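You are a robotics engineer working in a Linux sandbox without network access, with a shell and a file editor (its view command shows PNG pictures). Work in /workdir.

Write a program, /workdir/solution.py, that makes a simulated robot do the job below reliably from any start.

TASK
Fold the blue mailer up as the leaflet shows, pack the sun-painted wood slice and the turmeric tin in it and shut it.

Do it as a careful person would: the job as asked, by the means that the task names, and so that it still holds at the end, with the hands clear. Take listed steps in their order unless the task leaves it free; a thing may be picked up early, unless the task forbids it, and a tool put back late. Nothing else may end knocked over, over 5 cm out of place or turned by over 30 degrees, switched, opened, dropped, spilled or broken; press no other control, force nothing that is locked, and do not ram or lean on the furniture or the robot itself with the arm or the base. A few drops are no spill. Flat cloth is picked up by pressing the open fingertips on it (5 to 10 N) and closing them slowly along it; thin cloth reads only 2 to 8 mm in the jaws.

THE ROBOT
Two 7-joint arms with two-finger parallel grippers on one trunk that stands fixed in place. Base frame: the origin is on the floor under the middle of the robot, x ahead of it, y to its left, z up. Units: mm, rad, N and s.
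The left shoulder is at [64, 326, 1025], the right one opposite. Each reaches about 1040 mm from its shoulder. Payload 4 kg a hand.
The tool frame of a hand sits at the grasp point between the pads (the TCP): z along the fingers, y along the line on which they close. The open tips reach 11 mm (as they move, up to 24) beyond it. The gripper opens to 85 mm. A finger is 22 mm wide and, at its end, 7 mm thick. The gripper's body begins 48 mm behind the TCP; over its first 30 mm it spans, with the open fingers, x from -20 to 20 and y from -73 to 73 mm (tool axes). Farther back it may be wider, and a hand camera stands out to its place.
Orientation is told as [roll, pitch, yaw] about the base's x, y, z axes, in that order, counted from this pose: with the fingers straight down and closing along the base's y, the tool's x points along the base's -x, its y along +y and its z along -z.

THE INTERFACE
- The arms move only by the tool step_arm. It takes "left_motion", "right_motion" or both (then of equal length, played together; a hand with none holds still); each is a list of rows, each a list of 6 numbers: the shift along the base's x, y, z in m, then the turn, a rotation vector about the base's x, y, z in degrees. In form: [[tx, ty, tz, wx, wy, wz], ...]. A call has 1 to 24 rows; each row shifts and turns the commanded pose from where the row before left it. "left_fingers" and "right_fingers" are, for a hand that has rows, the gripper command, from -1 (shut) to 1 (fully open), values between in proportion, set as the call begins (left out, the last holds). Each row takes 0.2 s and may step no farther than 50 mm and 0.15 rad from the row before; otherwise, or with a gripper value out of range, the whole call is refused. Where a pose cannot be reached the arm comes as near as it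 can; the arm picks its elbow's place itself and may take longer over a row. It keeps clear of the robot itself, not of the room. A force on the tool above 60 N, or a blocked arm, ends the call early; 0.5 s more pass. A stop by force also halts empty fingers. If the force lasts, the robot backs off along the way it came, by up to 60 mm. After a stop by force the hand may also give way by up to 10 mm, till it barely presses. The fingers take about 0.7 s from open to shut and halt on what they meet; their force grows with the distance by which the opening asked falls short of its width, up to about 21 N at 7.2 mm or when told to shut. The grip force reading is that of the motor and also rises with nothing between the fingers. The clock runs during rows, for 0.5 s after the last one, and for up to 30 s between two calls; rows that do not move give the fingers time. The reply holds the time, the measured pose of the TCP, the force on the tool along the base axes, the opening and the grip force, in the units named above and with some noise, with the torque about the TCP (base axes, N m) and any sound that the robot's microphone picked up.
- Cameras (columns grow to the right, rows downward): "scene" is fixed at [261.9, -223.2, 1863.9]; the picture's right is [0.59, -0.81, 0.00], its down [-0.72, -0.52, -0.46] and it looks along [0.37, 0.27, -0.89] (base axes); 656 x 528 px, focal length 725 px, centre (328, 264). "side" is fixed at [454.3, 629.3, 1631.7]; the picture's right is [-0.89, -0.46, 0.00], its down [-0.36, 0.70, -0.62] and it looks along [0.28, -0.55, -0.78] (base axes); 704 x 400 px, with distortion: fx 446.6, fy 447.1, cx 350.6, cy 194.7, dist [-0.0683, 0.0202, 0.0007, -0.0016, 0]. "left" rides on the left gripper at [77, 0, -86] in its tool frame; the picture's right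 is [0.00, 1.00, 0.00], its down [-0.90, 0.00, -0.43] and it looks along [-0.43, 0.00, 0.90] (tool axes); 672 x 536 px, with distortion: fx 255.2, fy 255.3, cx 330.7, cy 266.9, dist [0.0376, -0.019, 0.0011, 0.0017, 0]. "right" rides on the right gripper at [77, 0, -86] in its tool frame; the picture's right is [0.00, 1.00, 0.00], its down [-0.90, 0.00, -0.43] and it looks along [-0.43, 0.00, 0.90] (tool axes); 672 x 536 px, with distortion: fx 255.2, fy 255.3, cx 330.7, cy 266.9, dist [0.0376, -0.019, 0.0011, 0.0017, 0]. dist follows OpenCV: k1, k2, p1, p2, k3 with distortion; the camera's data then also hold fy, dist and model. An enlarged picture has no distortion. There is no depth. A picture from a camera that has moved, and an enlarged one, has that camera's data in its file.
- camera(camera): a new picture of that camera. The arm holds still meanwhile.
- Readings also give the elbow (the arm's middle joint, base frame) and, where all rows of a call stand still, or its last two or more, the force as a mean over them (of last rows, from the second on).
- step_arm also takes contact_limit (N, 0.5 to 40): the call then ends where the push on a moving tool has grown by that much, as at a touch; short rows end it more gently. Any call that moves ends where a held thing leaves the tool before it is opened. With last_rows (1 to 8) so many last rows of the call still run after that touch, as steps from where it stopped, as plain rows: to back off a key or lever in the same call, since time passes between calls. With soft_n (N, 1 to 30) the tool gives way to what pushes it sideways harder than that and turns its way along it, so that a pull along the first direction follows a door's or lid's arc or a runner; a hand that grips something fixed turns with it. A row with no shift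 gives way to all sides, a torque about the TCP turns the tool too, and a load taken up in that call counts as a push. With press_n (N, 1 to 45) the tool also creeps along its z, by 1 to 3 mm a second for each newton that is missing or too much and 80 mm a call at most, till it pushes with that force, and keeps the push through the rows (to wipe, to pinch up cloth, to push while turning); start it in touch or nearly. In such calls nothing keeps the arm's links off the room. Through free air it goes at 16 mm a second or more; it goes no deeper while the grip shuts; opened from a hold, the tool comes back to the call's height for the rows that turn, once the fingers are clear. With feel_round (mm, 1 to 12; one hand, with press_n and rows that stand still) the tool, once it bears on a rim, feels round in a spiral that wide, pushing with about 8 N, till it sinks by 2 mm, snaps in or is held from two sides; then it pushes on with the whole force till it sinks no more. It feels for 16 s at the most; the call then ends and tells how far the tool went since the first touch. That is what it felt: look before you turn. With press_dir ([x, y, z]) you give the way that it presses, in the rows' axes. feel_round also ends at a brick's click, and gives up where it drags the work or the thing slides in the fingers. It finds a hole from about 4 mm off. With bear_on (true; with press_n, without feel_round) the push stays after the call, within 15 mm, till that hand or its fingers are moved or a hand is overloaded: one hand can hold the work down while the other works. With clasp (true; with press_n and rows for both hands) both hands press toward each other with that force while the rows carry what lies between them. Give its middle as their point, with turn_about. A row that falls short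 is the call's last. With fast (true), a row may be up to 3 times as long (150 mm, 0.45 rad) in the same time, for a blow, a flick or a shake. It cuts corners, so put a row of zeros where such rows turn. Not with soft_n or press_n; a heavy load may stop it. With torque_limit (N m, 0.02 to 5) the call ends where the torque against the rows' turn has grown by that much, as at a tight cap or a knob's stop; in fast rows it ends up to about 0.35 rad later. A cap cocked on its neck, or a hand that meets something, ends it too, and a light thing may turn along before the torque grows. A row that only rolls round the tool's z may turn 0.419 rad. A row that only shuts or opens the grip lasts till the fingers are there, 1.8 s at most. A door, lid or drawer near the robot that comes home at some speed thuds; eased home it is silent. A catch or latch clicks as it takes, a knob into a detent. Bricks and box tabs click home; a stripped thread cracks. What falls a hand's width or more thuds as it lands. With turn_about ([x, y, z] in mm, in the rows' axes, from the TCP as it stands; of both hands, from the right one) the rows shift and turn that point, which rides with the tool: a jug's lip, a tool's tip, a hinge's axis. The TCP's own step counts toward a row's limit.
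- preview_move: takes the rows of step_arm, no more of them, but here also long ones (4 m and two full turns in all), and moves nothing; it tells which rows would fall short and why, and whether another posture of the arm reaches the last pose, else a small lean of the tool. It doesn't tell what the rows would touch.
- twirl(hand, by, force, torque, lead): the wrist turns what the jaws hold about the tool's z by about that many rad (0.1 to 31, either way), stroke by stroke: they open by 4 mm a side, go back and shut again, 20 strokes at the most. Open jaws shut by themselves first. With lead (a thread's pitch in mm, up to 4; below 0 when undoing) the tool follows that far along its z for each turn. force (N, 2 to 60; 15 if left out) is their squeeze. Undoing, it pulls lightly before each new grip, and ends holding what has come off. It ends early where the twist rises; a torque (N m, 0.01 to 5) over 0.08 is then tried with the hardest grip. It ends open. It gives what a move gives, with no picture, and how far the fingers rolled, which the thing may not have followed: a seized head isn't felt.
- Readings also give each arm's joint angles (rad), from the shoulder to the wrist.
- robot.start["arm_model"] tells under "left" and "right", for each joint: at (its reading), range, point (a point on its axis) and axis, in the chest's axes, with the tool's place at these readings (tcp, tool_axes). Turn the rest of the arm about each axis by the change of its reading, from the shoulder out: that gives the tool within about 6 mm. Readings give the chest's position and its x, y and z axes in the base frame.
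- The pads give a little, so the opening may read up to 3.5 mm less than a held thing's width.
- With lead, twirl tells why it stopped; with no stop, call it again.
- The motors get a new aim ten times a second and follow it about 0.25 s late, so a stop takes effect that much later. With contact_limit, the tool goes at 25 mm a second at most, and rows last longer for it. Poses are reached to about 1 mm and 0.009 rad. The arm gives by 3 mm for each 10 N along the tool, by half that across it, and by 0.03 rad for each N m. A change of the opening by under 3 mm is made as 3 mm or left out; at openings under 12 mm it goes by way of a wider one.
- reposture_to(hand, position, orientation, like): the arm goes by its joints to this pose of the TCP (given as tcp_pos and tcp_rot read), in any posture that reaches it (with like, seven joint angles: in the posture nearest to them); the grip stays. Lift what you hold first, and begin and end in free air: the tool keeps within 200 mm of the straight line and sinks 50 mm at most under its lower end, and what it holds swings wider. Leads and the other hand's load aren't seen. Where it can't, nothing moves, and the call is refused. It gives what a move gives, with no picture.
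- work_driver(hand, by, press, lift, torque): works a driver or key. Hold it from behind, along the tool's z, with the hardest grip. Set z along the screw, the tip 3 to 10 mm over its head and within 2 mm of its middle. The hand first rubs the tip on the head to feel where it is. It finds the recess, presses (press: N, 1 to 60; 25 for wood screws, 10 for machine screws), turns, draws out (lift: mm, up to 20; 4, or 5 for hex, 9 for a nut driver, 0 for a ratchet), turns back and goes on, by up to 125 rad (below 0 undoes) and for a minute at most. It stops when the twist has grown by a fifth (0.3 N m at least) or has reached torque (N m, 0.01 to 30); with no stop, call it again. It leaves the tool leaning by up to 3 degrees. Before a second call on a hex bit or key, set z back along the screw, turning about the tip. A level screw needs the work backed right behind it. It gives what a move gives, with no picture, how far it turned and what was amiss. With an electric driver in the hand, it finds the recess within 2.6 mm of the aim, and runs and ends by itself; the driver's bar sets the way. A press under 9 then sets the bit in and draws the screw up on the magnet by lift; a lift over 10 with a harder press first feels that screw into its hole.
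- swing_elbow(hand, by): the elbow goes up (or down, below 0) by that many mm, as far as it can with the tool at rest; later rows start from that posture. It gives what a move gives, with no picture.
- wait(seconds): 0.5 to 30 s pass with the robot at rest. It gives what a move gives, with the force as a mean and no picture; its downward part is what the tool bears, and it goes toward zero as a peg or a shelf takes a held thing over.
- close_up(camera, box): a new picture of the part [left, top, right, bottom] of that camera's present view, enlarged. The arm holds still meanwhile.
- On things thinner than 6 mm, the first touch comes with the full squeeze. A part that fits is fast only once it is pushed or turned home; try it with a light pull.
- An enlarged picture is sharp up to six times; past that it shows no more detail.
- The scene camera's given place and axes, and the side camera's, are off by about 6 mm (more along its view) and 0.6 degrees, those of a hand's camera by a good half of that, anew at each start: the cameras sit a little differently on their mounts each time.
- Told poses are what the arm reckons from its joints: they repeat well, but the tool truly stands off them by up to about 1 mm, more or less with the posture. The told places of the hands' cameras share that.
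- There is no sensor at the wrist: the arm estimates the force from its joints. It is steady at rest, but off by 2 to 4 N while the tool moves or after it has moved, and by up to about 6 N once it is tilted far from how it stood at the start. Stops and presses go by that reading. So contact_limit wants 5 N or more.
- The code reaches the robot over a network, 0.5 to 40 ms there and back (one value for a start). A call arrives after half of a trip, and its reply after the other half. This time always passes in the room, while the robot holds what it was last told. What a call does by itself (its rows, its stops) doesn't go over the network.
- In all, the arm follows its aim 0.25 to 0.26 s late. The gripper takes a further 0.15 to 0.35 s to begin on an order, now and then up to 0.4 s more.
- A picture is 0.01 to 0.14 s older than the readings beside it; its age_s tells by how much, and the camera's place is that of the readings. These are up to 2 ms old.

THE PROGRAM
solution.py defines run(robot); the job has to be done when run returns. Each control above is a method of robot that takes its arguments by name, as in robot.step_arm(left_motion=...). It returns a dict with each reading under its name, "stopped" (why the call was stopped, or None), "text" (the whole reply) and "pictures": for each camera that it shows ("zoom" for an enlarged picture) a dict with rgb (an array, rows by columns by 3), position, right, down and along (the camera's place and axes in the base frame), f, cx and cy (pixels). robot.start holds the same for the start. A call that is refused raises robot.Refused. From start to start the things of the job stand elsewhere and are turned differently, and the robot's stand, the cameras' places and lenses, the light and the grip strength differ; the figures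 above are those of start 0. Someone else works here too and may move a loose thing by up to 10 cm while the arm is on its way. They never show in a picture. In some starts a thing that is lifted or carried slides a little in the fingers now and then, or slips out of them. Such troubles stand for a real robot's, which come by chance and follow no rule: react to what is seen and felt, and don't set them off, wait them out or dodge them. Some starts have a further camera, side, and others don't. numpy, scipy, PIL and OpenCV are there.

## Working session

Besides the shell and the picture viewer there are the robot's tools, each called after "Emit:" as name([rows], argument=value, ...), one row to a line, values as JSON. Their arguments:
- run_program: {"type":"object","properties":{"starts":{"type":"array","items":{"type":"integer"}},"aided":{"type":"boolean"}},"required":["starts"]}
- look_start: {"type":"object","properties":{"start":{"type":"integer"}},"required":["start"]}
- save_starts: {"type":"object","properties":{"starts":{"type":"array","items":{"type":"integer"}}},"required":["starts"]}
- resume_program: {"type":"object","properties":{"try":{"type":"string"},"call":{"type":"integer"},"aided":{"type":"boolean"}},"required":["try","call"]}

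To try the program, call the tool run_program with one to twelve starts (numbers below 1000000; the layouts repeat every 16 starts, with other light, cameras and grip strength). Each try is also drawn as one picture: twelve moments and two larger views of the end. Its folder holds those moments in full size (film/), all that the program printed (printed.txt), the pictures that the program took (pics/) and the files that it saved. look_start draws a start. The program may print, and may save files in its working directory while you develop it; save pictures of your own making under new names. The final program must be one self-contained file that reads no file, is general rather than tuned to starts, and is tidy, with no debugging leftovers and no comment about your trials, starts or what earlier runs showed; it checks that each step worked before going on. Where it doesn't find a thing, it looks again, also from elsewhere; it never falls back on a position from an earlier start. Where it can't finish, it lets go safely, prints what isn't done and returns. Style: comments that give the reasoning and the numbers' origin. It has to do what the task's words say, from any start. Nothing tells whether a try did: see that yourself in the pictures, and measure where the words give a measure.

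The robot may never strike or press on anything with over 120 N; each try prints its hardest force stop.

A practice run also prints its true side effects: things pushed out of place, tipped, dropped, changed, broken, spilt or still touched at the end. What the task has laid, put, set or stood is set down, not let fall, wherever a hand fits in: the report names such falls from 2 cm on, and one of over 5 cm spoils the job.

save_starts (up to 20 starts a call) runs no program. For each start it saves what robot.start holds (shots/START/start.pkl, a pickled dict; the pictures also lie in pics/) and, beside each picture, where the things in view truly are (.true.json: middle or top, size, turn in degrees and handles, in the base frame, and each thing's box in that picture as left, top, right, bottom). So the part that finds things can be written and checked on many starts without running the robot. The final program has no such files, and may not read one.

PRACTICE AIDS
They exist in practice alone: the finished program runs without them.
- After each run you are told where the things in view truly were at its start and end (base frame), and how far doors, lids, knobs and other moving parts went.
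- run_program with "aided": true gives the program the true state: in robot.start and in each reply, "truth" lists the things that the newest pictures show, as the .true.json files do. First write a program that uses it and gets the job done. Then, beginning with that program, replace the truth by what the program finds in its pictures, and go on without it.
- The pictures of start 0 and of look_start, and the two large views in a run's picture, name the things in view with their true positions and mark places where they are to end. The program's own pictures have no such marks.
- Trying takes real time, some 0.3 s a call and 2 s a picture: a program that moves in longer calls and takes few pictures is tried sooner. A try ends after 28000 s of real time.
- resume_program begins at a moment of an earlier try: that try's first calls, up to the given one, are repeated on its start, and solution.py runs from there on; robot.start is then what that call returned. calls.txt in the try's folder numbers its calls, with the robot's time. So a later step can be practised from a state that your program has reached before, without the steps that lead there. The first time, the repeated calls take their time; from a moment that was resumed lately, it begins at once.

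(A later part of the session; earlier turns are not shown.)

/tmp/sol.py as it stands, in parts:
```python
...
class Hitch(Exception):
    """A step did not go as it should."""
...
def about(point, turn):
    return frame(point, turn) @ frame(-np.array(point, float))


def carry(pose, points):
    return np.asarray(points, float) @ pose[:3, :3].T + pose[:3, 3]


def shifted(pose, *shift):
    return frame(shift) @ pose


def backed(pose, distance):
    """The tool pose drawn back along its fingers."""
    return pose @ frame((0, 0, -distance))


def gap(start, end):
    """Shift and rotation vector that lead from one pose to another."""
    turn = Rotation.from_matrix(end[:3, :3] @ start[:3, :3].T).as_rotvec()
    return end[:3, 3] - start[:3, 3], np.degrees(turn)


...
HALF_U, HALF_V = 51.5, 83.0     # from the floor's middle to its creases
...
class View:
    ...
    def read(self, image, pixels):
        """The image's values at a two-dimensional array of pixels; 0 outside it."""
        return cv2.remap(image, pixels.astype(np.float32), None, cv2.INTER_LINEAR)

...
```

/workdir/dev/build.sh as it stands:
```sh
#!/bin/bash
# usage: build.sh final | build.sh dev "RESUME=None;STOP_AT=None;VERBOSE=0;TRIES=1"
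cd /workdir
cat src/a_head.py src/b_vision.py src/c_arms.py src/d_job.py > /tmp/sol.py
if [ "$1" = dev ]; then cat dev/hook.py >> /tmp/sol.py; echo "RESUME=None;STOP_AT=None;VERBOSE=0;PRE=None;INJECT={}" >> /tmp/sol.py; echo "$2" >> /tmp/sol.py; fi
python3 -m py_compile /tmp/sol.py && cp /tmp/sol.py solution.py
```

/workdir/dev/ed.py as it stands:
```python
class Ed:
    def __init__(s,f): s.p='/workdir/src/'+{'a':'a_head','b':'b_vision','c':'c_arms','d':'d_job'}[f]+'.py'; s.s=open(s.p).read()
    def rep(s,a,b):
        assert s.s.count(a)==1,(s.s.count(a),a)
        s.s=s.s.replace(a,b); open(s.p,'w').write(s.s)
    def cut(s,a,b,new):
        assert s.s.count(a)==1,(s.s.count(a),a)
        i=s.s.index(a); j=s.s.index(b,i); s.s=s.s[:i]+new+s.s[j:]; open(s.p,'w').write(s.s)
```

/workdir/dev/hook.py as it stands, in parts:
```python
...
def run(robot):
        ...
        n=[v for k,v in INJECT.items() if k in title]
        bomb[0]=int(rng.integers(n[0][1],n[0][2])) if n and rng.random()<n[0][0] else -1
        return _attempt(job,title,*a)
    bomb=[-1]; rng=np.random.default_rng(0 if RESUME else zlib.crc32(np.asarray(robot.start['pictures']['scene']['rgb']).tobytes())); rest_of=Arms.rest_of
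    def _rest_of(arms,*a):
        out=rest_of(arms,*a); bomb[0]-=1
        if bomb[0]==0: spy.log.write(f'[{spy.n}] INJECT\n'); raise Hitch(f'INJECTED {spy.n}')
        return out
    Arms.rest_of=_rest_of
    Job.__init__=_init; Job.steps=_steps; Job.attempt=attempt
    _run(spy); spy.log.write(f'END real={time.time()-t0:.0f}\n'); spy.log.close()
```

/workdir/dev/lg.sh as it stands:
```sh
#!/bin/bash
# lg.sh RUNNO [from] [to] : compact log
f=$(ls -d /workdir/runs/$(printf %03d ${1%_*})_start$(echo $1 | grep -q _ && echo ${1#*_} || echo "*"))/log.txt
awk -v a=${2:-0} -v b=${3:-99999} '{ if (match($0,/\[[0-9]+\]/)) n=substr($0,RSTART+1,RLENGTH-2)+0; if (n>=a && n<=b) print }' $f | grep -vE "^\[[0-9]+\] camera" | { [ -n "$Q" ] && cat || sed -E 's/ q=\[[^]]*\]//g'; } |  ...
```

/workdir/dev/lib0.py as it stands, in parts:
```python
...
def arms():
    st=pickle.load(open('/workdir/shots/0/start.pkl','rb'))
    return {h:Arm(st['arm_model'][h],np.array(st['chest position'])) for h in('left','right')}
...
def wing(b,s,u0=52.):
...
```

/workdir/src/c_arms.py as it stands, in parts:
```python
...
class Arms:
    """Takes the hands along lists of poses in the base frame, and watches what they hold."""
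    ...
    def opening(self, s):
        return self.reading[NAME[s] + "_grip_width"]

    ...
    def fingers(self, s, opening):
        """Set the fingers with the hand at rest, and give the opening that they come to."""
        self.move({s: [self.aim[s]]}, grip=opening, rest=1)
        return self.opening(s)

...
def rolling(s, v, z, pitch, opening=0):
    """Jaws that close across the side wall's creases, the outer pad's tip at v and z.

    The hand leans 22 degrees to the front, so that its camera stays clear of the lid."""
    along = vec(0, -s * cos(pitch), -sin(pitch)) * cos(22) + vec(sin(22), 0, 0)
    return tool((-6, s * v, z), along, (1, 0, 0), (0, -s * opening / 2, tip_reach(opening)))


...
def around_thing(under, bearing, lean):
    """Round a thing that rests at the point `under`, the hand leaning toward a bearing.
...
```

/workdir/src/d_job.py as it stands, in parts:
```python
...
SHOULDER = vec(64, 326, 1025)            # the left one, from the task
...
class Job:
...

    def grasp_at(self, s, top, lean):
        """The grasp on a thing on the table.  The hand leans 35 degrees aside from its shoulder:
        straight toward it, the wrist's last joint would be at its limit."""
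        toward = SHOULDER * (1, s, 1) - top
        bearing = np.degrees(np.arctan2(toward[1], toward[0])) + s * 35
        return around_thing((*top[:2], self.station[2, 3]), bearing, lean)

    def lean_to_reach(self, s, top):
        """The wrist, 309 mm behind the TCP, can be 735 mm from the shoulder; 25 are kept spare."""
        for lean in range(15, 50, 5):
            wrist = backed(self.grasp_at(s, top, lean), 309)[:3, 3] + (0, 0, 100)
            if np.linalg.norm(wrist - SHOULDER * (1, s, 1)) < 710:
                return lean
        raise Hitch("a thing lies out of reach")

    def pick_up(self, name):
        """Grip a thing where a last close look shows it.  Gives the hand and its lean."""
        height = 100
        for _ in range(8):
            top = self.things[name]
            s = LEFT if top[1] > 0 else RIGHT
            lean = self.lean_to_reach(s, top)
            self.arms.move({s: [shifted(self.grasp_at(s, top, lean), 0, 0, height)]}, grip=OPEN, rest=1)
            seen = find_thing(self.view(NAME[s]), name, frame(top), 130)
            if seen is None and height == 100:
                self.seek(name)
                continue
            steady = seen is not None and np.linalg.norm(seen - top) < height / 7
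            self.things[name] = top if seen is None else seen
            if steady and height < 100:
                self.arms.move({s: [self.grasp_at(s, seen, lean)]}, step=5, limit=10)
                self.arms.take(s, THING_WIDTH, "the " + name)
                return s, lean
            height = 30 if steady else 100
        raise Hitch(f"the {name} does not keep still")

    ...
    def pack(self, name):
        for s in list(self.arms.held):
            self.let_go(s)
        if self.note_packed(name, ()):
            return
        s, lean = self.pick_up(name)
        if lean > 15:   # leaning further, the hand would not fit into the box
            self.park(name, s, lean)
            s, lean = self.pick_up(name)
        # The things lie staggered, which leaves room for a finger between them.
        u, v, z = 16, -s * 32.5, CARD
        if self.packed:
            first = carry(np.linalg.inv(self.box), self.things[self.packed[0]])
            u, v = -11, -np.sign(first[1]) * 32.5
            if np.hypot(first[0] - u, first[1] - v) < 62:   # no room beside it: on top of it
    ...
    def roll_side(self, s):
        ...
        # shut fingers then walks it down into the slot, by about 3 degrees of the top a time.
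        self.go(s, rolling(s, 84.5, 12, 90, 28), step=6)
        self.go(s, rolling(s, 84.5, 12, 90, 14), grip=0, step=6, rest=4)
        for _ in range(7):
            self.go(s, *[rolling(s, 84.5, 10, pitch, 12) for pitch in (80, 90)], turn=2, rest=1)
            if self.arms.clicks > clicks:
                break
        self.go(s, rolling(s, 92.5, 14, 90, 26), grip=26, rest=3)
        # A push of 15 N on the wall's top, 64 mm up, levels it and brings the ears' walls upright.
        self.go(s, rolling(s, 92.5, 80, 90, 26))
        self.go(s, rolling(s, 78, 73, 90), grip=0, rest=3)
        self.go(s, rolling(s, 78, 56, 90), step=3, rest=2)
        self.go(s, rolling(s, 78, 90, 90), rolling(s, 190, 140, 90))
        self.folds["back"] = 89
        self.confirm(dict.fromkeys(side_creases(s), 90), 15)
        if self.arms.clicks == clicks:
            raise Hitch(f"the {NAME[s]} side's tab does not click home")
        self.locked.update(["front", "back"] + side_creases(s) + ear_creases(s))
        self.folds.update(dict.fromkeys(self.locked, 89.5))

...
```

```bash
cd /workdir && for f in runs/039_start1[2-9]/log.txt runs/043_start2[01346]/log.txt; do grep -E "roll_side:[0-9]+32 " $f | sed -E 's/ q=\[[^]]*\]//; s/ +/ /g' | cut -c1-150 | sed "s|^|${f:5:11} |"; done
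```

```text
039_start12 [214] 351s roll_side:1132 r d=[0.5 1.9 8.6] F=[-5 1 17] w=0.0 | box=581,0,0,tilt1 rt=94 ri=85 
039_start12 [255] 414s roll_side:1132 l d=[ 0.1 -1. 9.5] F=[-5 3 15] w=0.0 | box=580,-1,0 lt=93 li=86 
039_start13 [224] 345s roll_side:1132 r d=[0.1 1. 8.6] F=[-6 2 16] w=0.0 | box=582,0,0 rt=94 ri=85 
039_start13 [266] 408s roll_side:1132 l d=[ 0.9 -1.1 9.2] F=[-5 4 16] w=0.0 | box=583,-1,0,tilt1 lt=94 li=85 
039_start14 [214] 337s roll_side:1132 r d=[0.6 1.1 8.6] F=[-1 1 14] w=0.0 | box=581,0,0 rt=92 ri=88 
039_start14 [255] 401s roll_side:1132 l d=[-0.7 -1.8 8.5] F=[-1 2 16] w=0.0 | box=581,1,1 lt=94 li=85 
039_start15 [215] 341s roll_side:1132 r d=[0.6 1.4 8.4] F=[-4 -1 19] w=0.0 | box=581,0,0 rt=94 ri=85 
039_start15 [258] 408s roll_side:1132 l d=[ 0.1 0.1 -0.5] F=[0 0 1] w=0.0 | box=581,2,0 
039_start15 [259] 410s roll_side:1132 l d=[0.6 0.2 0.6] F=[2 1 4] w=0.0 | box=581,2,0 
039_start15 [313] 505s roll_side:1132 l d=[-0.2 0. 0.1] F=[1 2 1] w=0.0 | box=580,0,0 
039_start15 [314] 506s roll_side:1132 l d=[-0.2 0.4 0.4] F=[2 2 2] w=0.0 | box=580,0,0 
039_start15 [364] 592s roll_side:1132 l d=[ 0.5 -1. 0.1] F=[1 1 0] w=0.0 | box=580,0,0 
039_start15 [365] 593s roll_side:1132 l d=[ 0.8 -0.6 0. ] F=[2 1 1] w=0.0 | box=580,0,0 
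039_start16 [215] 338s roll_side:1132 r d=[0.3 1.6 8.6] F=[-2 -3 16] w=0.0 | box=582,1,0 rt=91 ri=88 
039_start16 [258] 409s roll_side:1132 l d=[ 0.3 -1.9 8.6] F=[-2 1 16] w=0.0 | box=583,0,0 lt=94 li=85 
039_start17 [224] 339s roll_side:1132 r d=[0.9 1.9 8.3] F=[-3 -1 14] w=0.0 | box=581,1,0 rt=92 ri=87 
039_start17 [266] 401s roll_side:1132 l d=[ 0.8 -0.7 8.6] F=[-3 0 14] w=0.0 | box=581,0,0 lt=92 li=87 
039_start18 [214] 340s roll_side:1132 r d=[-0.3 1.5 8.6] F=[-2 0 13] w=0.0 | box=581,-1,0 rt=86 ri=93 
039_start18 [257] 411s roll_side:1132 l d=[ 0.4 -0.9 7.8] F=[-3 0 10] w=0.0 | box=581,-1,0 lt=89 li=90 
039_start19 [213] 330s roll_side:1132 r d=[1.1 0.6 8.6] F=[-4 -1 16] w=0.0 | box=581,0,0 rt=93 ri=86 
039_start19 [255] 396s roll_side:1132 l d=[-0. -1.2 8.6] F=[-3 1 16] w=0.0 | box=581,0,0,tilt1 lt=94 li=85 
043_start20 [251] 390s roll_side:1132 r d=[1.1 1.2 8.7] F=[-5 0 14] w=0.0 | box=581,0,0,tilt1 rt=88 ri=91 
043_start20 [312] 485s roll_side:1132 l d=[ 0.4 -1.9 8.4] F=[-3 2 18] w=0.0 | box=582,-2,0 lt=94 li=85 
043_start21 [271] 432s roll_side:1132 r d=[0.2 2.9 8.5] F=[-3 -3 14] w=0.0 | box=581,1,0,tilt1 back=88 rt=90 ri=89 heard: click
043_start21 [338] 541s roll_side:1132 l d=[-0.1 -2. 8.4] F=[-1 2 18] w=0.0 | box=581,-1,0,tilt1 lt=94 li=85 
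043_start23 [270] 439s roll_side:1132 r d=[0.3 1.4 8.4] F=[ 0 -1 15] w=0.0 | box=582,2,0,tilt1 back=88 rt=90 ri=90 heard: click
043_start23 [316] 516s roll_side:1132 l d=[ 0.1 -1.2 8. ] F=[-3 -1 10] w=0.0 | box=582,-2,0,tilt1 lt=92 li=87 
043_start24 [283] 458s roll_side:1132 r d=[-0.3 0.9 9. ] F=[-3 -2 15] w=0.0 | box=581,-1,0 rt=92 ri=88 
043_start24 [326] 529s roll_side:1132 l d=[ 0.2 -2.5 9.2] F=[-2 2 11] w=0.0 | box=583,-1,0 lt=94 li=85 
043_start26 [267] 425s roll_side:1132 r d=[0.4 1.4 8.6] F=[-2 -2 14] w=0.0 | box=582,1,0 rt=91 ri=89 
043_start26 [329] 526s roll_side:1132 l d=[-0.1 -1.8 8.4] F=[-5 3 17] w=0.0 | box=581,0,0 lt=94 li=85 
```

```bash
cd /workdir && grep -h -B2 -A1 -E "pack:|park:" runs/03[789]_start*/log.txt runs/043_*/log.txt | grep -E "STOP|thud" | sed -E 's/ q=\[[^]]*\]//; s/ +/ /g' | cut -c1-230; grep -l "lost its hold" runs/0*/printed.txt; head -3 runs/044_start105/calls.txt; diff <(cut -d' ' -f4- runs/044_start105/calls.txt) <(cut -d' ' -f4- runs/044_start104/calls.txt) | head -30
```

```text
[243] 393s pack:888 r d=[ 57.2 -50.9 0.4] F=[ 2 -2 1] w=11.8 | box=583,-1,0 c tin=[ 670 -299 748] STOP stopped in row 10 (right hand): the held thing left the tool; the commanded pose is now the measured one
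[230] 390s pack:888 l d=[0.5 0.7 0.6] F=[ 0 2 -1] w=5.5 | box=582,0,0 slice=[616 246 748] STOP stopped in row 13 (left hand): the held thing left the tool; the commanded pose is now the measured one
runs/037_start3/printed.txt
runs/037_start5/printed.txt
runs/044_start105/printed.txt
runs/044_start106/printed.txt
1 3.4 s reposture_to
2 15.6 s reposture_to
3 17.8 s step_arm
20c20,25
< camera
---
> step_arm
> step_arm
> step_arm
> step_arm
> step_arm
> step_arm
23a29
> camera
217a224,227
> step_arm
> step_arm
> step_arm
> step_arm
259c269
< reposture_to
---
> step_arm
301,327d310
< camera
< step_arm
< camera
< step_arm
< camera
< step_arm
< step_arm
< step_arm
< step_arm
```

```bash
cd /workdir && for s in 105 106; do echo == $s; awk '$1>=262 && $1<=345{printf "%s:%s%s ",$1,$2,substr($4,1,1)} END{print ""}' runs/044_start$s/calls.txt; done
```

```text
== 105
262:426.4s 263:426.4c 264:428.4s 265:430.5s 266:432.5s 267:435.0s 268:435.0c 269:435.0c 270:437.6s 271:437.6c 272:437.6c 273:441.0s 274:441.1c 275:442.2s 276:442.2c 277:444.2s 278:446.2s 279:449.4s 280:451.1s 281:451.2c 282:453.0s 283:453.0c 284:457.1s 285:458.7s 286:460.0s 287:461.1s 288:462.4s 289:465.9s 290:469.2s 291:469.2c 292:469.3c 293:471.1s 294:471.1c 295:471.2c 296:473.3s 297:473.3c 298:473.3c 299:475.1s 300:475.2c 301:475.2c 302:478.7s 303:478.7c 304:479.9s 305:479.9c 306:481.9s 307:483.9s 308:486.6s 309:488.3s 310:490.6s 311:491.5s 312:493.0r 313:494.5s 314:498.6r 315:501.1s 316:501.1c 317:501.1c 318:503.7s 319:503.7c 320:503.7c 321:505.6s 322:505.6c 323:505.6c 324:507.4s 325:507.5c 326:507.5c 327:511.0s 328:511.0c 329:512.4s 330:512.4c 331:513.6s 332:513.6c 333:515.6s 334:517.6s 335:519.8s 336:521.5s 337:521.6c 338:523.5s 339:523.5c 340:527.9s 341:529.4s 342:530.7s 343:531.8s 344:533.1s 345:536.6s 
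== 106
262:417.2s 263:425.8r 264:427.5s 265:427.5c 266:429.3s 267:429.3c 268:430.8s 269:432.9s 270:434.9s 271:436.6s 272:436.6c 273:436.6c 274:438.4s 275:438.4c 276:438.4c 277:442.0s 278:442.1c 279:443.2s 280:443.2c 281:445.2s 282:447.2s 283:450.3s 284:452.1s 285:452.1c 286:453.9s 287:453.9c 288:456.0s 289:457.9s 290:459.8s 291:462.0s 292:466.9r 293:467.8s 294:470.5r 295:472.4s 296:472.4c 297:472.4c 298:474.2s 299:474.2c 300:474.2c 301:476.1s 302:476.1c 303:476.1c 304:477.9s 305:477.9c 306:477.9c 307:481.4s 308:481.4c 309:484.2s 310:484.2c 311:484.2c 312:484.2c 313:487.5s 314:487.5c 315:488.6s 316:488.6c 317:490.6s 318:492.6s 319:494.3s 320:495.7s 321:495.7c 322:497.5s 323:497.5c 324:501.6s 325:503.1s 326:504.4s 327:505.7s 328:507.0s 329:510.5s 330:513.8s 331:513.8c 332:513.9c 333:515.7s 334:515.7c 335:515.7c 336:517.7s 337:517.7c 338:517.8c 339:519.5s 340:519.5c 341:519.6c 342:522.9s 343:522.9c 344:524.1s 345:524.1c 
```

```bash
cd /workdir && ls runs/044_start106/pics/*.png | sed 's|.*/||' | sort -n | tr '\n' ' ' | cut -c1-2500; ls runs/044_start106/film
```

```text
000_left.png 000_right.png 000_scene.png 000_side.png 006_left.png 007_right.png 009_left.png 010_right.png 012_left.png 013_right.png 016_left.png 017_right.png 020_right.png 022_right.png 034_left.png 035_right.png 037_left.png 038_right.png 048_left.png 049_right.png 051_left.png 052_right.png 082_left.png 083_right.png 085_left.png 086_right.png 096_left.png 098_left.png 128_left.png 129_right.png 131_left.png 132_right.png 142_left.png 144_left.png 157_left.png 160_left.png 173_left.png 175_left.png 181_left.png 182_right.png 184_left.png 185_right.png 194_right.png 196_right.png 209_right.png 211_right.png 225_right.png 227_right.png 255_right.png 257_right.png 262_left.png 263_right.png 265_left.png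 266_right.png 275_left.png 277_left.png 306_left.png 308_left.png 313_left.png 314_right.png 316_left.png 317_right.png 319_left.png 321_left.png 327_right.png 329_right.png 338_left.png 339_right.png 342_left.png 343_right.png 345_left.png 346_right.png 348_left.png 349_right.png 351_left.png 353_left.png 354_right.png 355_scene.png 357_left.png 359_left.png 364_right.png 366_right.png 375_left.png 376_right.png 378_left.png 379_right.png 381_left.png 382_right.png 384_left.png 385_right.png 387_right.png 389_right.png 394_left.png 396_left.png 405_left.png 406_right.png 408_left.png 409_right.png 417_left.png 419_left.png 434_left.png 436_left.png 449_left.png 451_left.png 456_left.png 457_right.png 459_left.png 460_right.png 469_right.png 471_right.png 483_right.png 485_right.png 491_left.png 492_right.png 494_left.png 495_right.png 506_left.png 507_right.png 509_left.png 510_right.png 
00_0s.png
01_30s.png
02_64s.png
03_93s.png
04_130s.png
05_167s.png
06_236s.png
07_294s.png
08_406s.png
09_484s.png
10_634s.png
11_701s.png
```

```bash
cd /workdir && python3 - <<'EOF'
from PIL import Image,ImageDraw
d='runs/044_start106/'
fs=['pics/329_right.png','pics/338_left.png','pics/342_left.png','pics/351_left.png','pics/355_scene.png','pics/357_left.png']
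M=Image.new('RGB',(1500,800))
for i,f in enumerate(fs):
    t=Image.open(d+f).convert('RGB').resize((500,400)); ImageDraw.Draw(t).text((4,4),f,fill=(255,255,0)); M.paste(t,(500*(i%3),400*(i//3)))
M.save('pics/m.png')
EOF
```

```text
(no output)
```

View /workdir/pics/m.png

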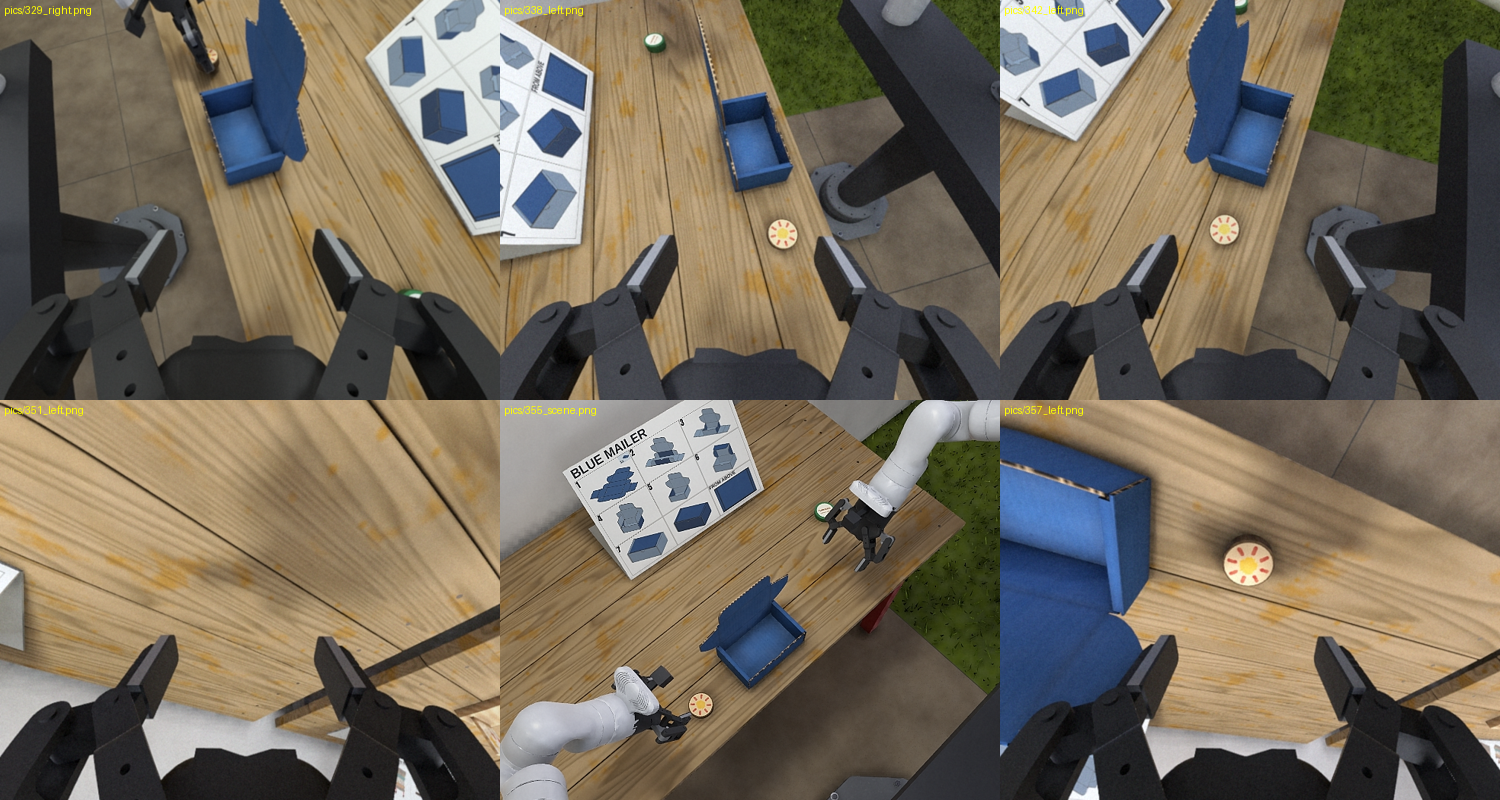

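```bash
cd /workdir && cat > /tmp/e4.py <<'EOF'
exec(open('dev/ed.py').read())
d=Ed('d')
d.cut('    def grasp_at(self, s, top, lean):','    def pick_up(self, name):','''    def grasp_at(self, s, top, lean):
        """The grasp on a thing on the table.  The hand leans 35 degrees aside from its shoulder:
        straight toward it, the wrist's last joint would be at its limit.

        With a lean below 0 it comes from the side, and its jaws close along the box's wall."""
        toward = SHOULDER * (1, s, 1) - top
        bearing = np.degrees(np.arctan2(toward[1], toward[0])) + s * 35 if lean > 0 else -s * 90
        return around_thing((*top[:2], self.station[2, 3]), bearing, lean)

    def lean_to_reach(self, s, top):
        """The wrist, 309 mm behind the TCP, can be 735 mm from the shoulder; 25 are kept spare."""
        u, v, _ = carry(np.linalg.inv(self.box), top)
        # A thing that has slipped may lie so near the box that the open hand, 73 mm to either
        # side, would meet the wall or the lid's wing.
        if self.locked and abs(u) < HALF_U + 60 and abs(v) < HALF_V + 90:
            return -35
        for lean in range(15, 50, 5):
            wrist = backed(self.grasp_at(s, top, lean), 309)[:3, 3] + (0, 0, 100)
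            if np.linalg.norm(wrist - SHOULDER * (1, s, 1)) < 710:
                return lean
        raise Hitch("a thing lies out of reach")

''')
d.rep("if lean > 15:   # leaning further, the hand would not fit into the box","if lean != 15:   # with any other lean the hand would not fit into the box")
d.rep("A push of 15 N on the wall's top","A push of 20 N on the wall's top")
d.rep("rolling(s, 78, 56, 90)","rolling(s, 78, 53, 90)")
EOF
python3 /tmp/e4.py
python3 - <<'EOF'
p='/workdir/dev/hook.py'; s=open(p).read()
s=s.replace("    Arms.rest_of=_rest_of\n","""    Arms.rest_of=_rest_of
    go=Job.go
    def _go(job,s,*poses,**how):
        if DROP and len(poses)==3 and how==dict(step=20,turn=4):
            v=DROP.pop(0)
            if v:
                a,b=poses[:2]; sh,sp=gap(a,b); part=(s*v-a[1,3])/sh[1]
                go(job,s,a,shifted(about(a[:3,3],sp*part)@a,*sh*part),**how)
                spy.log.write(f'[{spy.n}] DROP at {v}\\n')
                job.arms.fingers(s,job.arms.opening(s)+4); job.arms.fingers(s,0); raise Hitch(f'DROPPED at {v}')
        return go(job,s,*poses,**how)
    Job.go=_go
""")
open(p,'w').write(s)
p='/workdir/dev/build.sh'; s=open(p).read().replace("INJECT={}","INJECT={};DROP=[]"); open(p,'w').write(s)
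EOF
grep "====" runs/039_start13/log.txt | tail -9; dev/build.sh dev "RESUME=('039_start13',227);STOP_AT='folding the tuck flap';DROP=[118,0,118,0]"; ls runs/039_start13/state*
```

```text
==== [189] folding the right back ear real=983
==== [203] rolling the right side real=1075
==== [229] rolling the left side real=1303
==== [271] packing the wood slice real=1549
==== [299] packing the turmeric tin real=1625
==== [324] folding the tuck flap real=1698
==== [350] folding the left wing real=1917
==== [364] folding the right wing real=2026
==== [397] shutting the lid real=2207
runs/039_start13/state000.pkl
runs/039_start13/state014.pkl
runs/039_start13/state036.pkl
runs/039_start13/state080.pkl
runs/039_start13/state118.pkl
runs/039_start13/state142.pkl
runs/039_start13/state156.pkl
runs/039_start13/state189.pkl
runs/039_start13/state203.pkl
runs/039_start13/state229.pkl
runs/039_start13/state271.pkl
runs/039_start13/state299.pkl
runs/039_start13/state324.pkl
runs/039_start13/state350.pkl
runs/039_start13/state364.pkl
runs/039_start13/state397.pkl
```

```bash
cd /workdir && dev/build.sh dev "RESUME=('039_start13',271);STOP_AT='folding the tuck flap';DROP=[118,0,118,0]"
```

```text
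(no output)
```

Emit:
resume_program(try="039_start13", call=271, aided=true)

```text
start 13: the program ran to its end; ended at 621 s after 157 calls; force stops 0; side effects: none; picture: runs/045_start13/film.png
truly, at the start (base frame, mm): blue mailer middle [603.0, 36.0, 741.0], turned -85.0 degrees; sun-painted wood slice middle [614.0, 322.0, 748.0], turned -69.0 degrees; blue mailer inside top [607.0, 37.0, 743.0], turned -85.0 degrees; turmeric tin middle [686.0, -259.0, 748.0], turned -106.0 degrees; blue mailer left inner wall middle [589.0, 214.0, 741.0], turned to -0.0 degrees (shut 90.0, open 0.0); blue mailer left wall top middle [592.0, 182.0, 741.0], turned to -0.0 degrees (shut 90.0, open 0.0); blue mailer left outer wall middle [594.0, 149.0, 741.0], turned to -0.0 degrees (shut 90.0, open 0.0); blue mailer left front ear middle [516.0, 132.0, 741.0], turned to -0.0 degrees (shut 90.0, open 0.0); blue mailer left back ear middle [674.0, 145.0, 741.0], turned to 0.0 degrees (shut 90.0, open 0.0); blue mailer front wall middle [523.0, 30.0, 741.0], turned to 0.0 degrees (shut 90.0, open 0.0); blue mailer right front ear middle [532.0, -72.0, 741.0], turned to -0.0 degrees (shut 90.0, open 0.0); blue mailer left lid wing middle [756.0, 142.0, 741.0], turned to 0.0 degrees (shut 90.0, open 0.0); blue mailer right inner wall middle [618.0, -141.0, 741.0], turned to -0.0 degrees (shut 90.0, open 0.0); blue mailer back wall middle [684.0, 43.0, 741.0], turned to -0.0 degrees (shut 90.0, open 0.0); blue mailer right wall top middle [615.0, -109.0, 741.0], turned to -0.0 degrees (shut 90.0, open 0.0); blue mailer right outer wall middle [612.0, -76.0, 741.0], turned to -0.0 degrees (shut 90.0, open 0.0)
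truly, at the end (base frame, mm): blue mailer middle [583.0, 1.0, 741.0], turned -89.0 degrees; sun-painted wood slice middle [602.0, -29.0, 751.0], turned -140.0 degrees; blue mailer inside top [587.0, 1.0, 743.0], turned -89.0 degrees; turmeric tin middle [575.0, 29.0, 751.0], turned -41.0 degrees; blue mailer left lid wing middle [634.0, 95.0, 851.0], turned to 0.2 degrees (shut 90.0, open 0.0); blue mailer right lid wing middle [636.0, -92.0, 851.0], turned to 0.1 degrees (shut 90.0, open 0.0); blue mailer left wall top middle [582.0, 81.0, 800.0], turned to 94.5 degrees (shut 90.0, open 0.0); blue mailer right wall top middle [584.0, -79.0, 800.0], turned to 94.3 degrees (shut 90.0, open 0.0); blue mailer left front ear middle [553.0, 81.0, 770.0], turned to 89.4 degrees (shut 90.0, open 0.0); blue mailer tuck flap middle [635.0, 2.0, 926.0], turned to -0.0 degrees (shut 90.0, open 0.0); blue mailer right front ear middle [555.0, -80.0, 770.0], turned to 89.4 degrees (shut 90.0, open 0.0); blue mailer left outer wall middle [582.0, 84.0, 771.0], turned to 89.5 degrees (shut 90.0, open 0.0); blue mailer right outer wall middle [584.0, -83.0, 771.0], turned to 89.5 degrees (shut 90.0, open 0.0); blue mailer left inner wall middle [582.0, 77.0, 771.0], turned to 84.8 degrees (shut 90.0, open 0.0); blue mailer right inner wall middle [584.0, -76.0, 771.0], turned to 85.0 degrees (shut 90.0, open 0.0); blue mailer left back ear middle [611.0, 81.0, 770.0], turned to 89.4 degrees (shut 90.0, open 0.0)
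truly, parts that move: blue mailer left inner wall turns from 90 (shut) to 0 (open) degrees: -0 at the start, -0 to 108.9 on the way, 84.8 at the end; blue mailer left wall top turns from 90 (shut) to 0 (open) degrees: -0 at the start, -0.1 to 99.5 on the way, 94.5 at the end; blue mailer left outer wall turns from 90 (shut) to 0 (open) degrees: -0 at the start, -0.1 to 90.5 on the way, 89.5 at the end; blue mailer left front ear turns from 90 (shut) to 0 (open) degrees: -0 at the start, -39.3 to 172 on the way, 89.4 at the end; blue mailer left back ear turns from 90 (shut) to 0 (open) degrees: 0 at the start, -31.2 to 172 on the way, 89.4 at the end; blue mailer front wall turns from 90 (shut) to 0 (open) degrees: 0 at the start, 0 to 152.4 on the way, 89.9 at the end; blue mailer right front ear turns from 90 (shut) to 0 (open) degrees: -0 at the start, -39.3 to 172 on the way, 89.4 at the end; blue mailer left lid wing turns from 90 (shut) to 0 (open) degrees: 0 at the start, 0 to 0.4 on the way, 0.2 at the end
While packing the wood slice: DROPPED at 118.
While packing the turmeric tin: DROPPED at 118.
The mailer is folded, packed and shut.
```

```bash
cd /workdir; Q=1 W=200 dev/lg.sh 45_13 283 335 | grep -v "None true"
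```

```text
[283] pick_up:844 l d=[0.2 -1. 0.1] F=[0 3 1] w=84.8 q=[1.1 0. 0.8 2.4] | box=582,-1,0 
[284] THING wood slice left r=130 [743.3 368.4 756.5] true=[745.0, 370.0, 748.0]
[285] pick_up:852 l d=[-0.4 -0.2 -1.] F=[1 3 1] w=84.8 q=[1.2 0. 0.8 2.4] | box=582,-1,0 
[286] pick_up:853 l d=[0.7 -0.2 -0.2] F=[1 2 0] w=53.2 q=[1.1 0. 0.8 2.4] | box=582,-1,0 
[287] pack:921 l d=[0.7 -0.9 0.2] F=[0 3 0] w=53.2 q=[1.9 0.2 0.3 2.7] | box=582,-1,0 slice=[571 208 760] 
[288] stand_by:685 r d=[-0.1 0.8 -0.3] F=[-2 -1 -2] w=85.2 q=[0.8 -0.6 1.7 2.] | box=582,-1,0 
[290] stand_by:685 r d=[0.2 -0.7 0.4] F=[-1 0 -2] w=85.2 q=[1.9 -0.9 1. 2.] | box=582,-1,0 
[291] FIT q=0.94 [583.4 -0.3 740.] -0.4 err=[1.4 0.7] -0.4 
[292] _go:1358 l d=[0.5 -0.1 -0.7] F=[0 3 0] w=53.2 q=[1.8 0.1 0.5 2.6] | box=582,-1,0 slice=[571 116 824] 
[292] DROP at 118
[293] _go:1360 l d=[0.5 -0.1 -0.6] F=[0 3 0] w=58.0 q=[1.8 0.1 0.5 2.6] | box=582,-1,0 slice=[570 113 748] 
[294] _go:1360 l d=[0.5 -0.1 -0.6] F=[0 3 0] w=0.0 q=[1.8 0.1 0.5 2.6] | box=582,-1,0 
[295] withdraw:718 l d=[0.8 -0.6 -0.3] F=[0 2 0] w=0.0 q=[1.8 0.1 0.6 2.8] | box=582,-1,0 
[296] withdraw:718 r d=[-0.3 -0.3 0.3] F=[-1 2 -2] w=85.2 q=[1.8 -0.8 1.2 2.] | box=582,-1,0 
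[297] straighten:673 l d=[0.7 -0.7 0.3] F=[0 2 1] w=0.0 q=[1.6 0.2 1. 3.1] | box=582,-1,0 
[298] straighten:674 l d=[0.5 -0.3 -0.3] F=[0 2 1] w=0.0 q=[1.3 -0. 1.4 1.7] | box=582,-1,0 
[299] straighten:673 r d=[-0.7 0. -0.9] F=[-1 1 -3] w=85.2 q=[1.5 -0.8 1.4 2.] | box=582,-1,0 
[300] straighten:674 r d=[0.3 0.2 0.3] F=[-1 2 -1] w=85.2 q=[1.3 -0. 1.4 1.7] | box=582,-1,0 
[301] stand_by:685 l d=[-0.5 0.3 0.] F=[1 1 2] w=85.2 q=[0.8 -0.1 1.6 1.7] r d=[-0.6 0.1 -0.8] F=[0 0 -2] w=85.2 q=[0.8 -0.1 1.5 1.7] | box=582,-1,0 
[304] stand_by:685 l d=[-0. 0.6 -0.] F=[1 3 2] w=85.2 q=[1.8 -0.4 0.7 1.6] r d=[0.4 -0.1 1.] F=[0 2 0] w=85.2 q=[1.9 -0.4 0.7 1.6] | box=582,-1,0 
[306] FIT q=0.92 [583. -1.5 740.] -0.2 err=[1. -0.5] -0.2 
[307] stand_by:685 l d=[-0.2 -1.2 0.3] F=[1 2 1] w=85.2 q=[0.8 -0.1 1.6 1.7] r d=[-0.2 0.5 -1.2] F=[-1 0 -2] w=85.2 q=[0.8 -0.1 1.6 1.7] | box=582,-1,0 
[310] stand_by:685 l d=[-0.1 1. -0.2] F=[1 3 0] w=85.2 q=[1.9 -0.4 0.7 1.6] r d=[0.3 -0.2 0.7] F=[0 1 -2] w=85.2 q=[1.9 -0.4 0.7 1.6] | box=582,-1,0 
[312] FIT q=0.91 [582.9 -1.3 740.] -0.1 err=[0.9 -0.3] -0.1 
[313] pick_up:844 l d=[0.6 -0.7 -0.5] F=[-2 2 1] w=85.2 q=[1.1 0.7 1.1 2.1] | box=582,-1,0 
[315] stand_by:685 l d=[0.4 0.7 0.5] F=[1 4 1] w=85.2 q=[1.5 -0.1 1. 1.6] r d=[0.7 0.2 -0.6] F=[-1 0 -2] w=85.2 q=[1.5 -0.1 1. 1.6] | box=582,-1,0 
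[318] THING wood slice left r=260 [570.8 112.8 756.5] true=[570.0, 113.0, 748.0]
[319] pick_up:844 l d=[-0.1 -0.6 -0.6] F=[0 2 1] w=85.2 q=[1.6 -0.1 0.7 1.5] | box=582,-1,0 
[320] THING wood slice left r=130 [570.8 111.8 756.5] true=[570.0, 113.0, 748.0]
[321] pick_up:844 l d=[-0.3 -0.1 -0.8] F=[1 2 0] w=85.2 q=[1.6 -0.1 0.6 1.6] | box=582,-1,0 
[322] THING wood slice left r=130 [570.8 111.8 756.5] true=[570.0, 113.0, 748.0]
[323] pick_up:852 l d=[0.3 -0.2 -0.5] F=[2 4 2] w=85.2 q=[1.6 -0. 0.6 1.6] | box=582,-1,0 
[324] pick_up:853 l d=[0.7 -0. 0.6] F=[1 3 4] w=53.2 q=[1.6 -0. 0.6 1.6] | box=582,-1,0 
[325] park:864 l d=[0.4 -0.6 -0.6] F=[0 2 0] w=53.2 q=[0.4 0. 1.5 1.8] | box=582,-1,0 slice=[743 370 759] 
[326] park:866 l d=[0.2 -0.2 0.4] F=[2 2 3] w=53.2 q=[0.4 0. 1.5 1.8] | box=582,-1,0 slice=[742 370 748] 
[327] park:867 l d=[0.1 -0.1 -0.5] F=[2 2 2] w=84.8 q=[0.4 0. 1.5 1.8] | box=582,-1,0 
[328] park:868 l d=[-0.2 -0.8 0.1] F=[-1 3 1] w=84.8 q=[0.3 0. 1.7 1.8] | box=582,-1,0 
[329] pick_up:844 l d=[-0.3 -0.3 -0.4] F=[0 2 0] w=84.8 q=[1.1 0.6 1. 2.1] | box=582,-1,0 
[330] THING wood slice left r=130 [742.3 369.4 756.5] true=[742.0, 370.0, 748.0]
[331] pick_up:844 l d=[0.1 -0.9 -0.5] F=[-1 2 0] w=84.8 q=[1.1 0.6 0.9 2.1] | box=582,-1,0 
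[332] THING wood slice left r=130 [741.3 368.4 756.5] true=[742.0, 370.0, 748.0]
[333] pick_up:852 l d=[-0.1 -0.3 -1.1] F=[1 1 0] w=84.8 q=[1.2 0.6 0.8 2.1] | box=582,-1,0 
[334] pick_up:853 l d=[-0. 0. -0.7] F=[0 1 0] w=53.6 q=[1.1 0.6 0.8 2.1] | box=582,-1,0 
[335] pack:921 l d=[0.6 0. -0.4] F=[0 1 0] w=53.6 q=[1.9 0.9 0.4 2.1] | box=582,-1,0 slice=[571 208 761] 
```

```bash
cd /workdir && dev/build.sh dev "RESUME=('039_start13',271);STOP_AT='folding the tuck flap';DROP=[96,0,96,0];TRIES=2"
```

```text
(no output)
```

Emit:
resume_program(try="039_start13", call=271, aided=true)

```text
start 13: the program ran to its end; ended at 500 s after 73 calls; force stops 0; side effects: gift slice was dropped, not set down; sun-painted wood slice was let fall 8 cm into its place; picture: runs/046_start13/film.png
truly, at the start (base frame, mm): blue mailer middle [603.0, 36.0, 741.0], turned -85.0 degrees; sun-painted wood slice middle [614.0, 322.0, 748.0], turned -69.0 degrees; blue mailer inside top [607.0, 37.0, 743.0], turned -85.0 degrees; turmeric tin middle [686.0, -259.0, 748.0], turned -106.0 degrees; blue mailer left inner wall middle [589.0, 214.0, 741.0], turned to -0.0 degrees (shut 90.0, open 0.0); blue mailer left wall top middle [592.0, 182.0, 741.0], turned to -0.0 degrees (shut 90.0, open 0.0); blue mailer left outer wall middle [594.0, 149.0, 741.0], turned to -0.0 degrees (shut 90.0, open 0.0); blue mailer left front ear middle [516.0, 132.0, 741.0], turned to -0.0 degrees (shut 90.0, open 0.0); blue mailer left back ear middle [674.0, 145.0, 741.0], turned to 0.0 degrees (shut 90.0, open 0.0); blue mailer front wall middle [523.0, 30.0, 741.0], turned to 0.0 degrees (shut 90.0, open 0.0); blue mailer right front ear middle [532.0, -72.0, 741.0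], turned to -0.0 degrees (shut 90.0, open 0.0); blue mailer left lid wing middle [756.0, 142.0, 741.0], turned to 0.0 degrees (shut 90.0, open 0.0); blue mailer right inner wall middle [618.0, -141.0, 741.0], turned to -0.0 degrees (shut 90.0, open 0.0); blue mailer back wall middle [684.0, 43.0, 741.0], turned to -0.0 degrees (shut 90.0, open 0.0); blue mailer right wall top middle [615.0, -109.0, 741.0], turned to -0.0 degrees (shut 90.0, open 0.0); blue mailer right outer wall middle [612.0, -76.0, 741.0], turned to -0.0 degrees (shut 90.0, open 0.0)
truly, at the end (base frame, mm): blue mailer middle [582.0, -1.0, 741.0], turned -90.0 degrees; sun-painted wood slice middle [571.0, 145.0, 748.0], turned 100.0 degrees; blue mailer inside top [586.0, -1.0, 743.0], turned -90.0 degrees; turmeric tin middle [743.0, -372.0, 748.0], turned -116.0 degrees; blue mailer right lid wing middle [634.0, -95.0, 851.0], turned to 1.2 degrees (shut 90.0, open 0.0); blue mailer left lid wing middle [635.0, 92.0, 851.0], turned to 0.2 degrees (shut 90.0, open 0.0); blue mailer right wall top middle [582.0, -81.0, 800.0], turned to 94.3 degrees (shut 90.0, open 0.0); blue mailer left wall top middle [583.0, 79.0, 800.0], turned to 94.4 degrees (shut 90.0, open 0.0); blue mailer right outer wall middle [582.0, -85.0, 771.0], turned to 89.5 degrees (shut 90.0, open 0.0); blue mailer left outer wall middle [583.0, 82.0, 771.0], turned to 89.5 degrees (shut 90.0, open 0.0); blue mailer right front ear middle [553.0, -81.0, 770.0], turned to 89.4 degrees (shut 90.0, open 0.0); blue mailer left front ear middle [554.0, 79.0, 770.0], turned to 89.4 degrees (shut 90.0, open 0.0); blue mailer right inner wall middle [582.0, -78.0, 771.0], turned to 85.0 degrees (shut 90.0, open 0.0); blue mailer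 left inner wall middle [583.0, 75.0, 771.0], turned to 84.9 degrees (shut 90.0, open 0.0); blue mailer right back ear middle [612.0, -81.0, 770.0], turned to 89.4 degrees (shut 90.0, open 0.0); blue mailer tuck flap middle [635.0, -1.0, 926.0], turned to -0.0 degrees (shut 90.0, open 0.0)
truly, parts that move: blue mailer left inner wall turns from 90 (shut) to 0 (open) degrees: -0 at the start, -0 to 84.9 on the way, 84.9 at the end; blue mailer left wall top turns from 90 (shut) to 0 (open) degrees: -0 at the start, -0 to 94.5 on the way, 94.4 at the end; blue mailer left outer wall turns from 90 (shut) to 0 (open) degrees: -0 at the start, -0 to 89.5 on the way, 89.5 at the end; blue mailer left front ear turns from 90 (shut) to 0 (open) degrees: -0 at the start, -0 to 89.4 on the way, 89.4 at the end; blue mailer left back ear turns from 90 (shut) to 0 (open) degrees: 0 at the start, 0 to 89.4 on the way, 89.4 at the end; blue mailer front wall turns from 90 (shut) to 0 (open) degrees: 0 at the start, 0 to 89.9 on the way, 89.9 at the end; blue mailer right front ear turns from 90 (shut) to 0 (open) degrees: -0 at the start, -0 to 89.4 on the way, 89.4 at the end; blue mailer left lid wing turns from 90 (shut) to 0 (open) degrees: 0 at the start, 0 to 0.2 on the way, 0.2 at the end
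While packing the wood slice: DROPPED at 96.
While packing the wood slice: the wood slice is nowhere to be seen.
Not done: packing the wood slice, packing the turmeric tin.
```

```bash
cd /workdir && python3 - <<'EOF'
from PIL import Image,ImageDraw
import glob
d='runs/046_start13/'
fs=sorted(glob.glob(d+'pics/*_left.png')+glob.glob(d+'pics/*_scene.png'),key=lambda x:int(x.split('/')[-1].split('_')[0]))[-12:]
fs=[f for f in fs if 'left' in f][:5]+[f for f in fs if 'scene' in f][:1]
M=Image.new('RGB',(1500,800))
for i,f in enumerate(fs):
    t=Image.open(f).convert('RGB').resize((500,400)); ImageDraw.Draw(t).text((4,4),f,fill=(255,255,0)); M.paste(t,(500*(i%3),400*(i//3)))
M.save('pics/m.png')
EOF
```

```text
(no output)
```

View /workdir/pics/m.png

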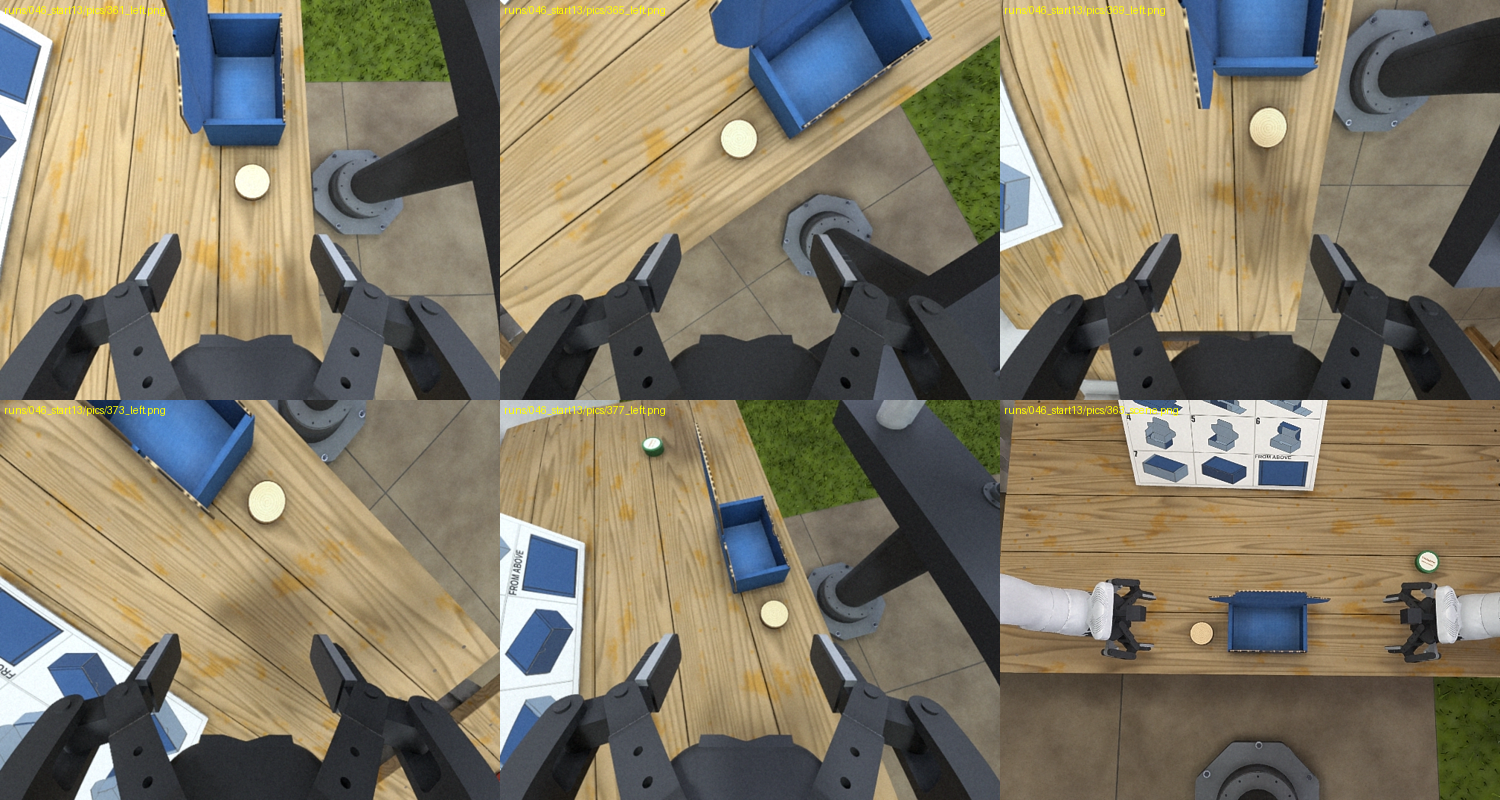

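```bash
cd /workdir && dev/build.sh dev "RESUME=('039_start13',271);STOP_AT='folding the tuck flap';DROP=[0,92];TRIES=2"
```

```text
(no output)
```

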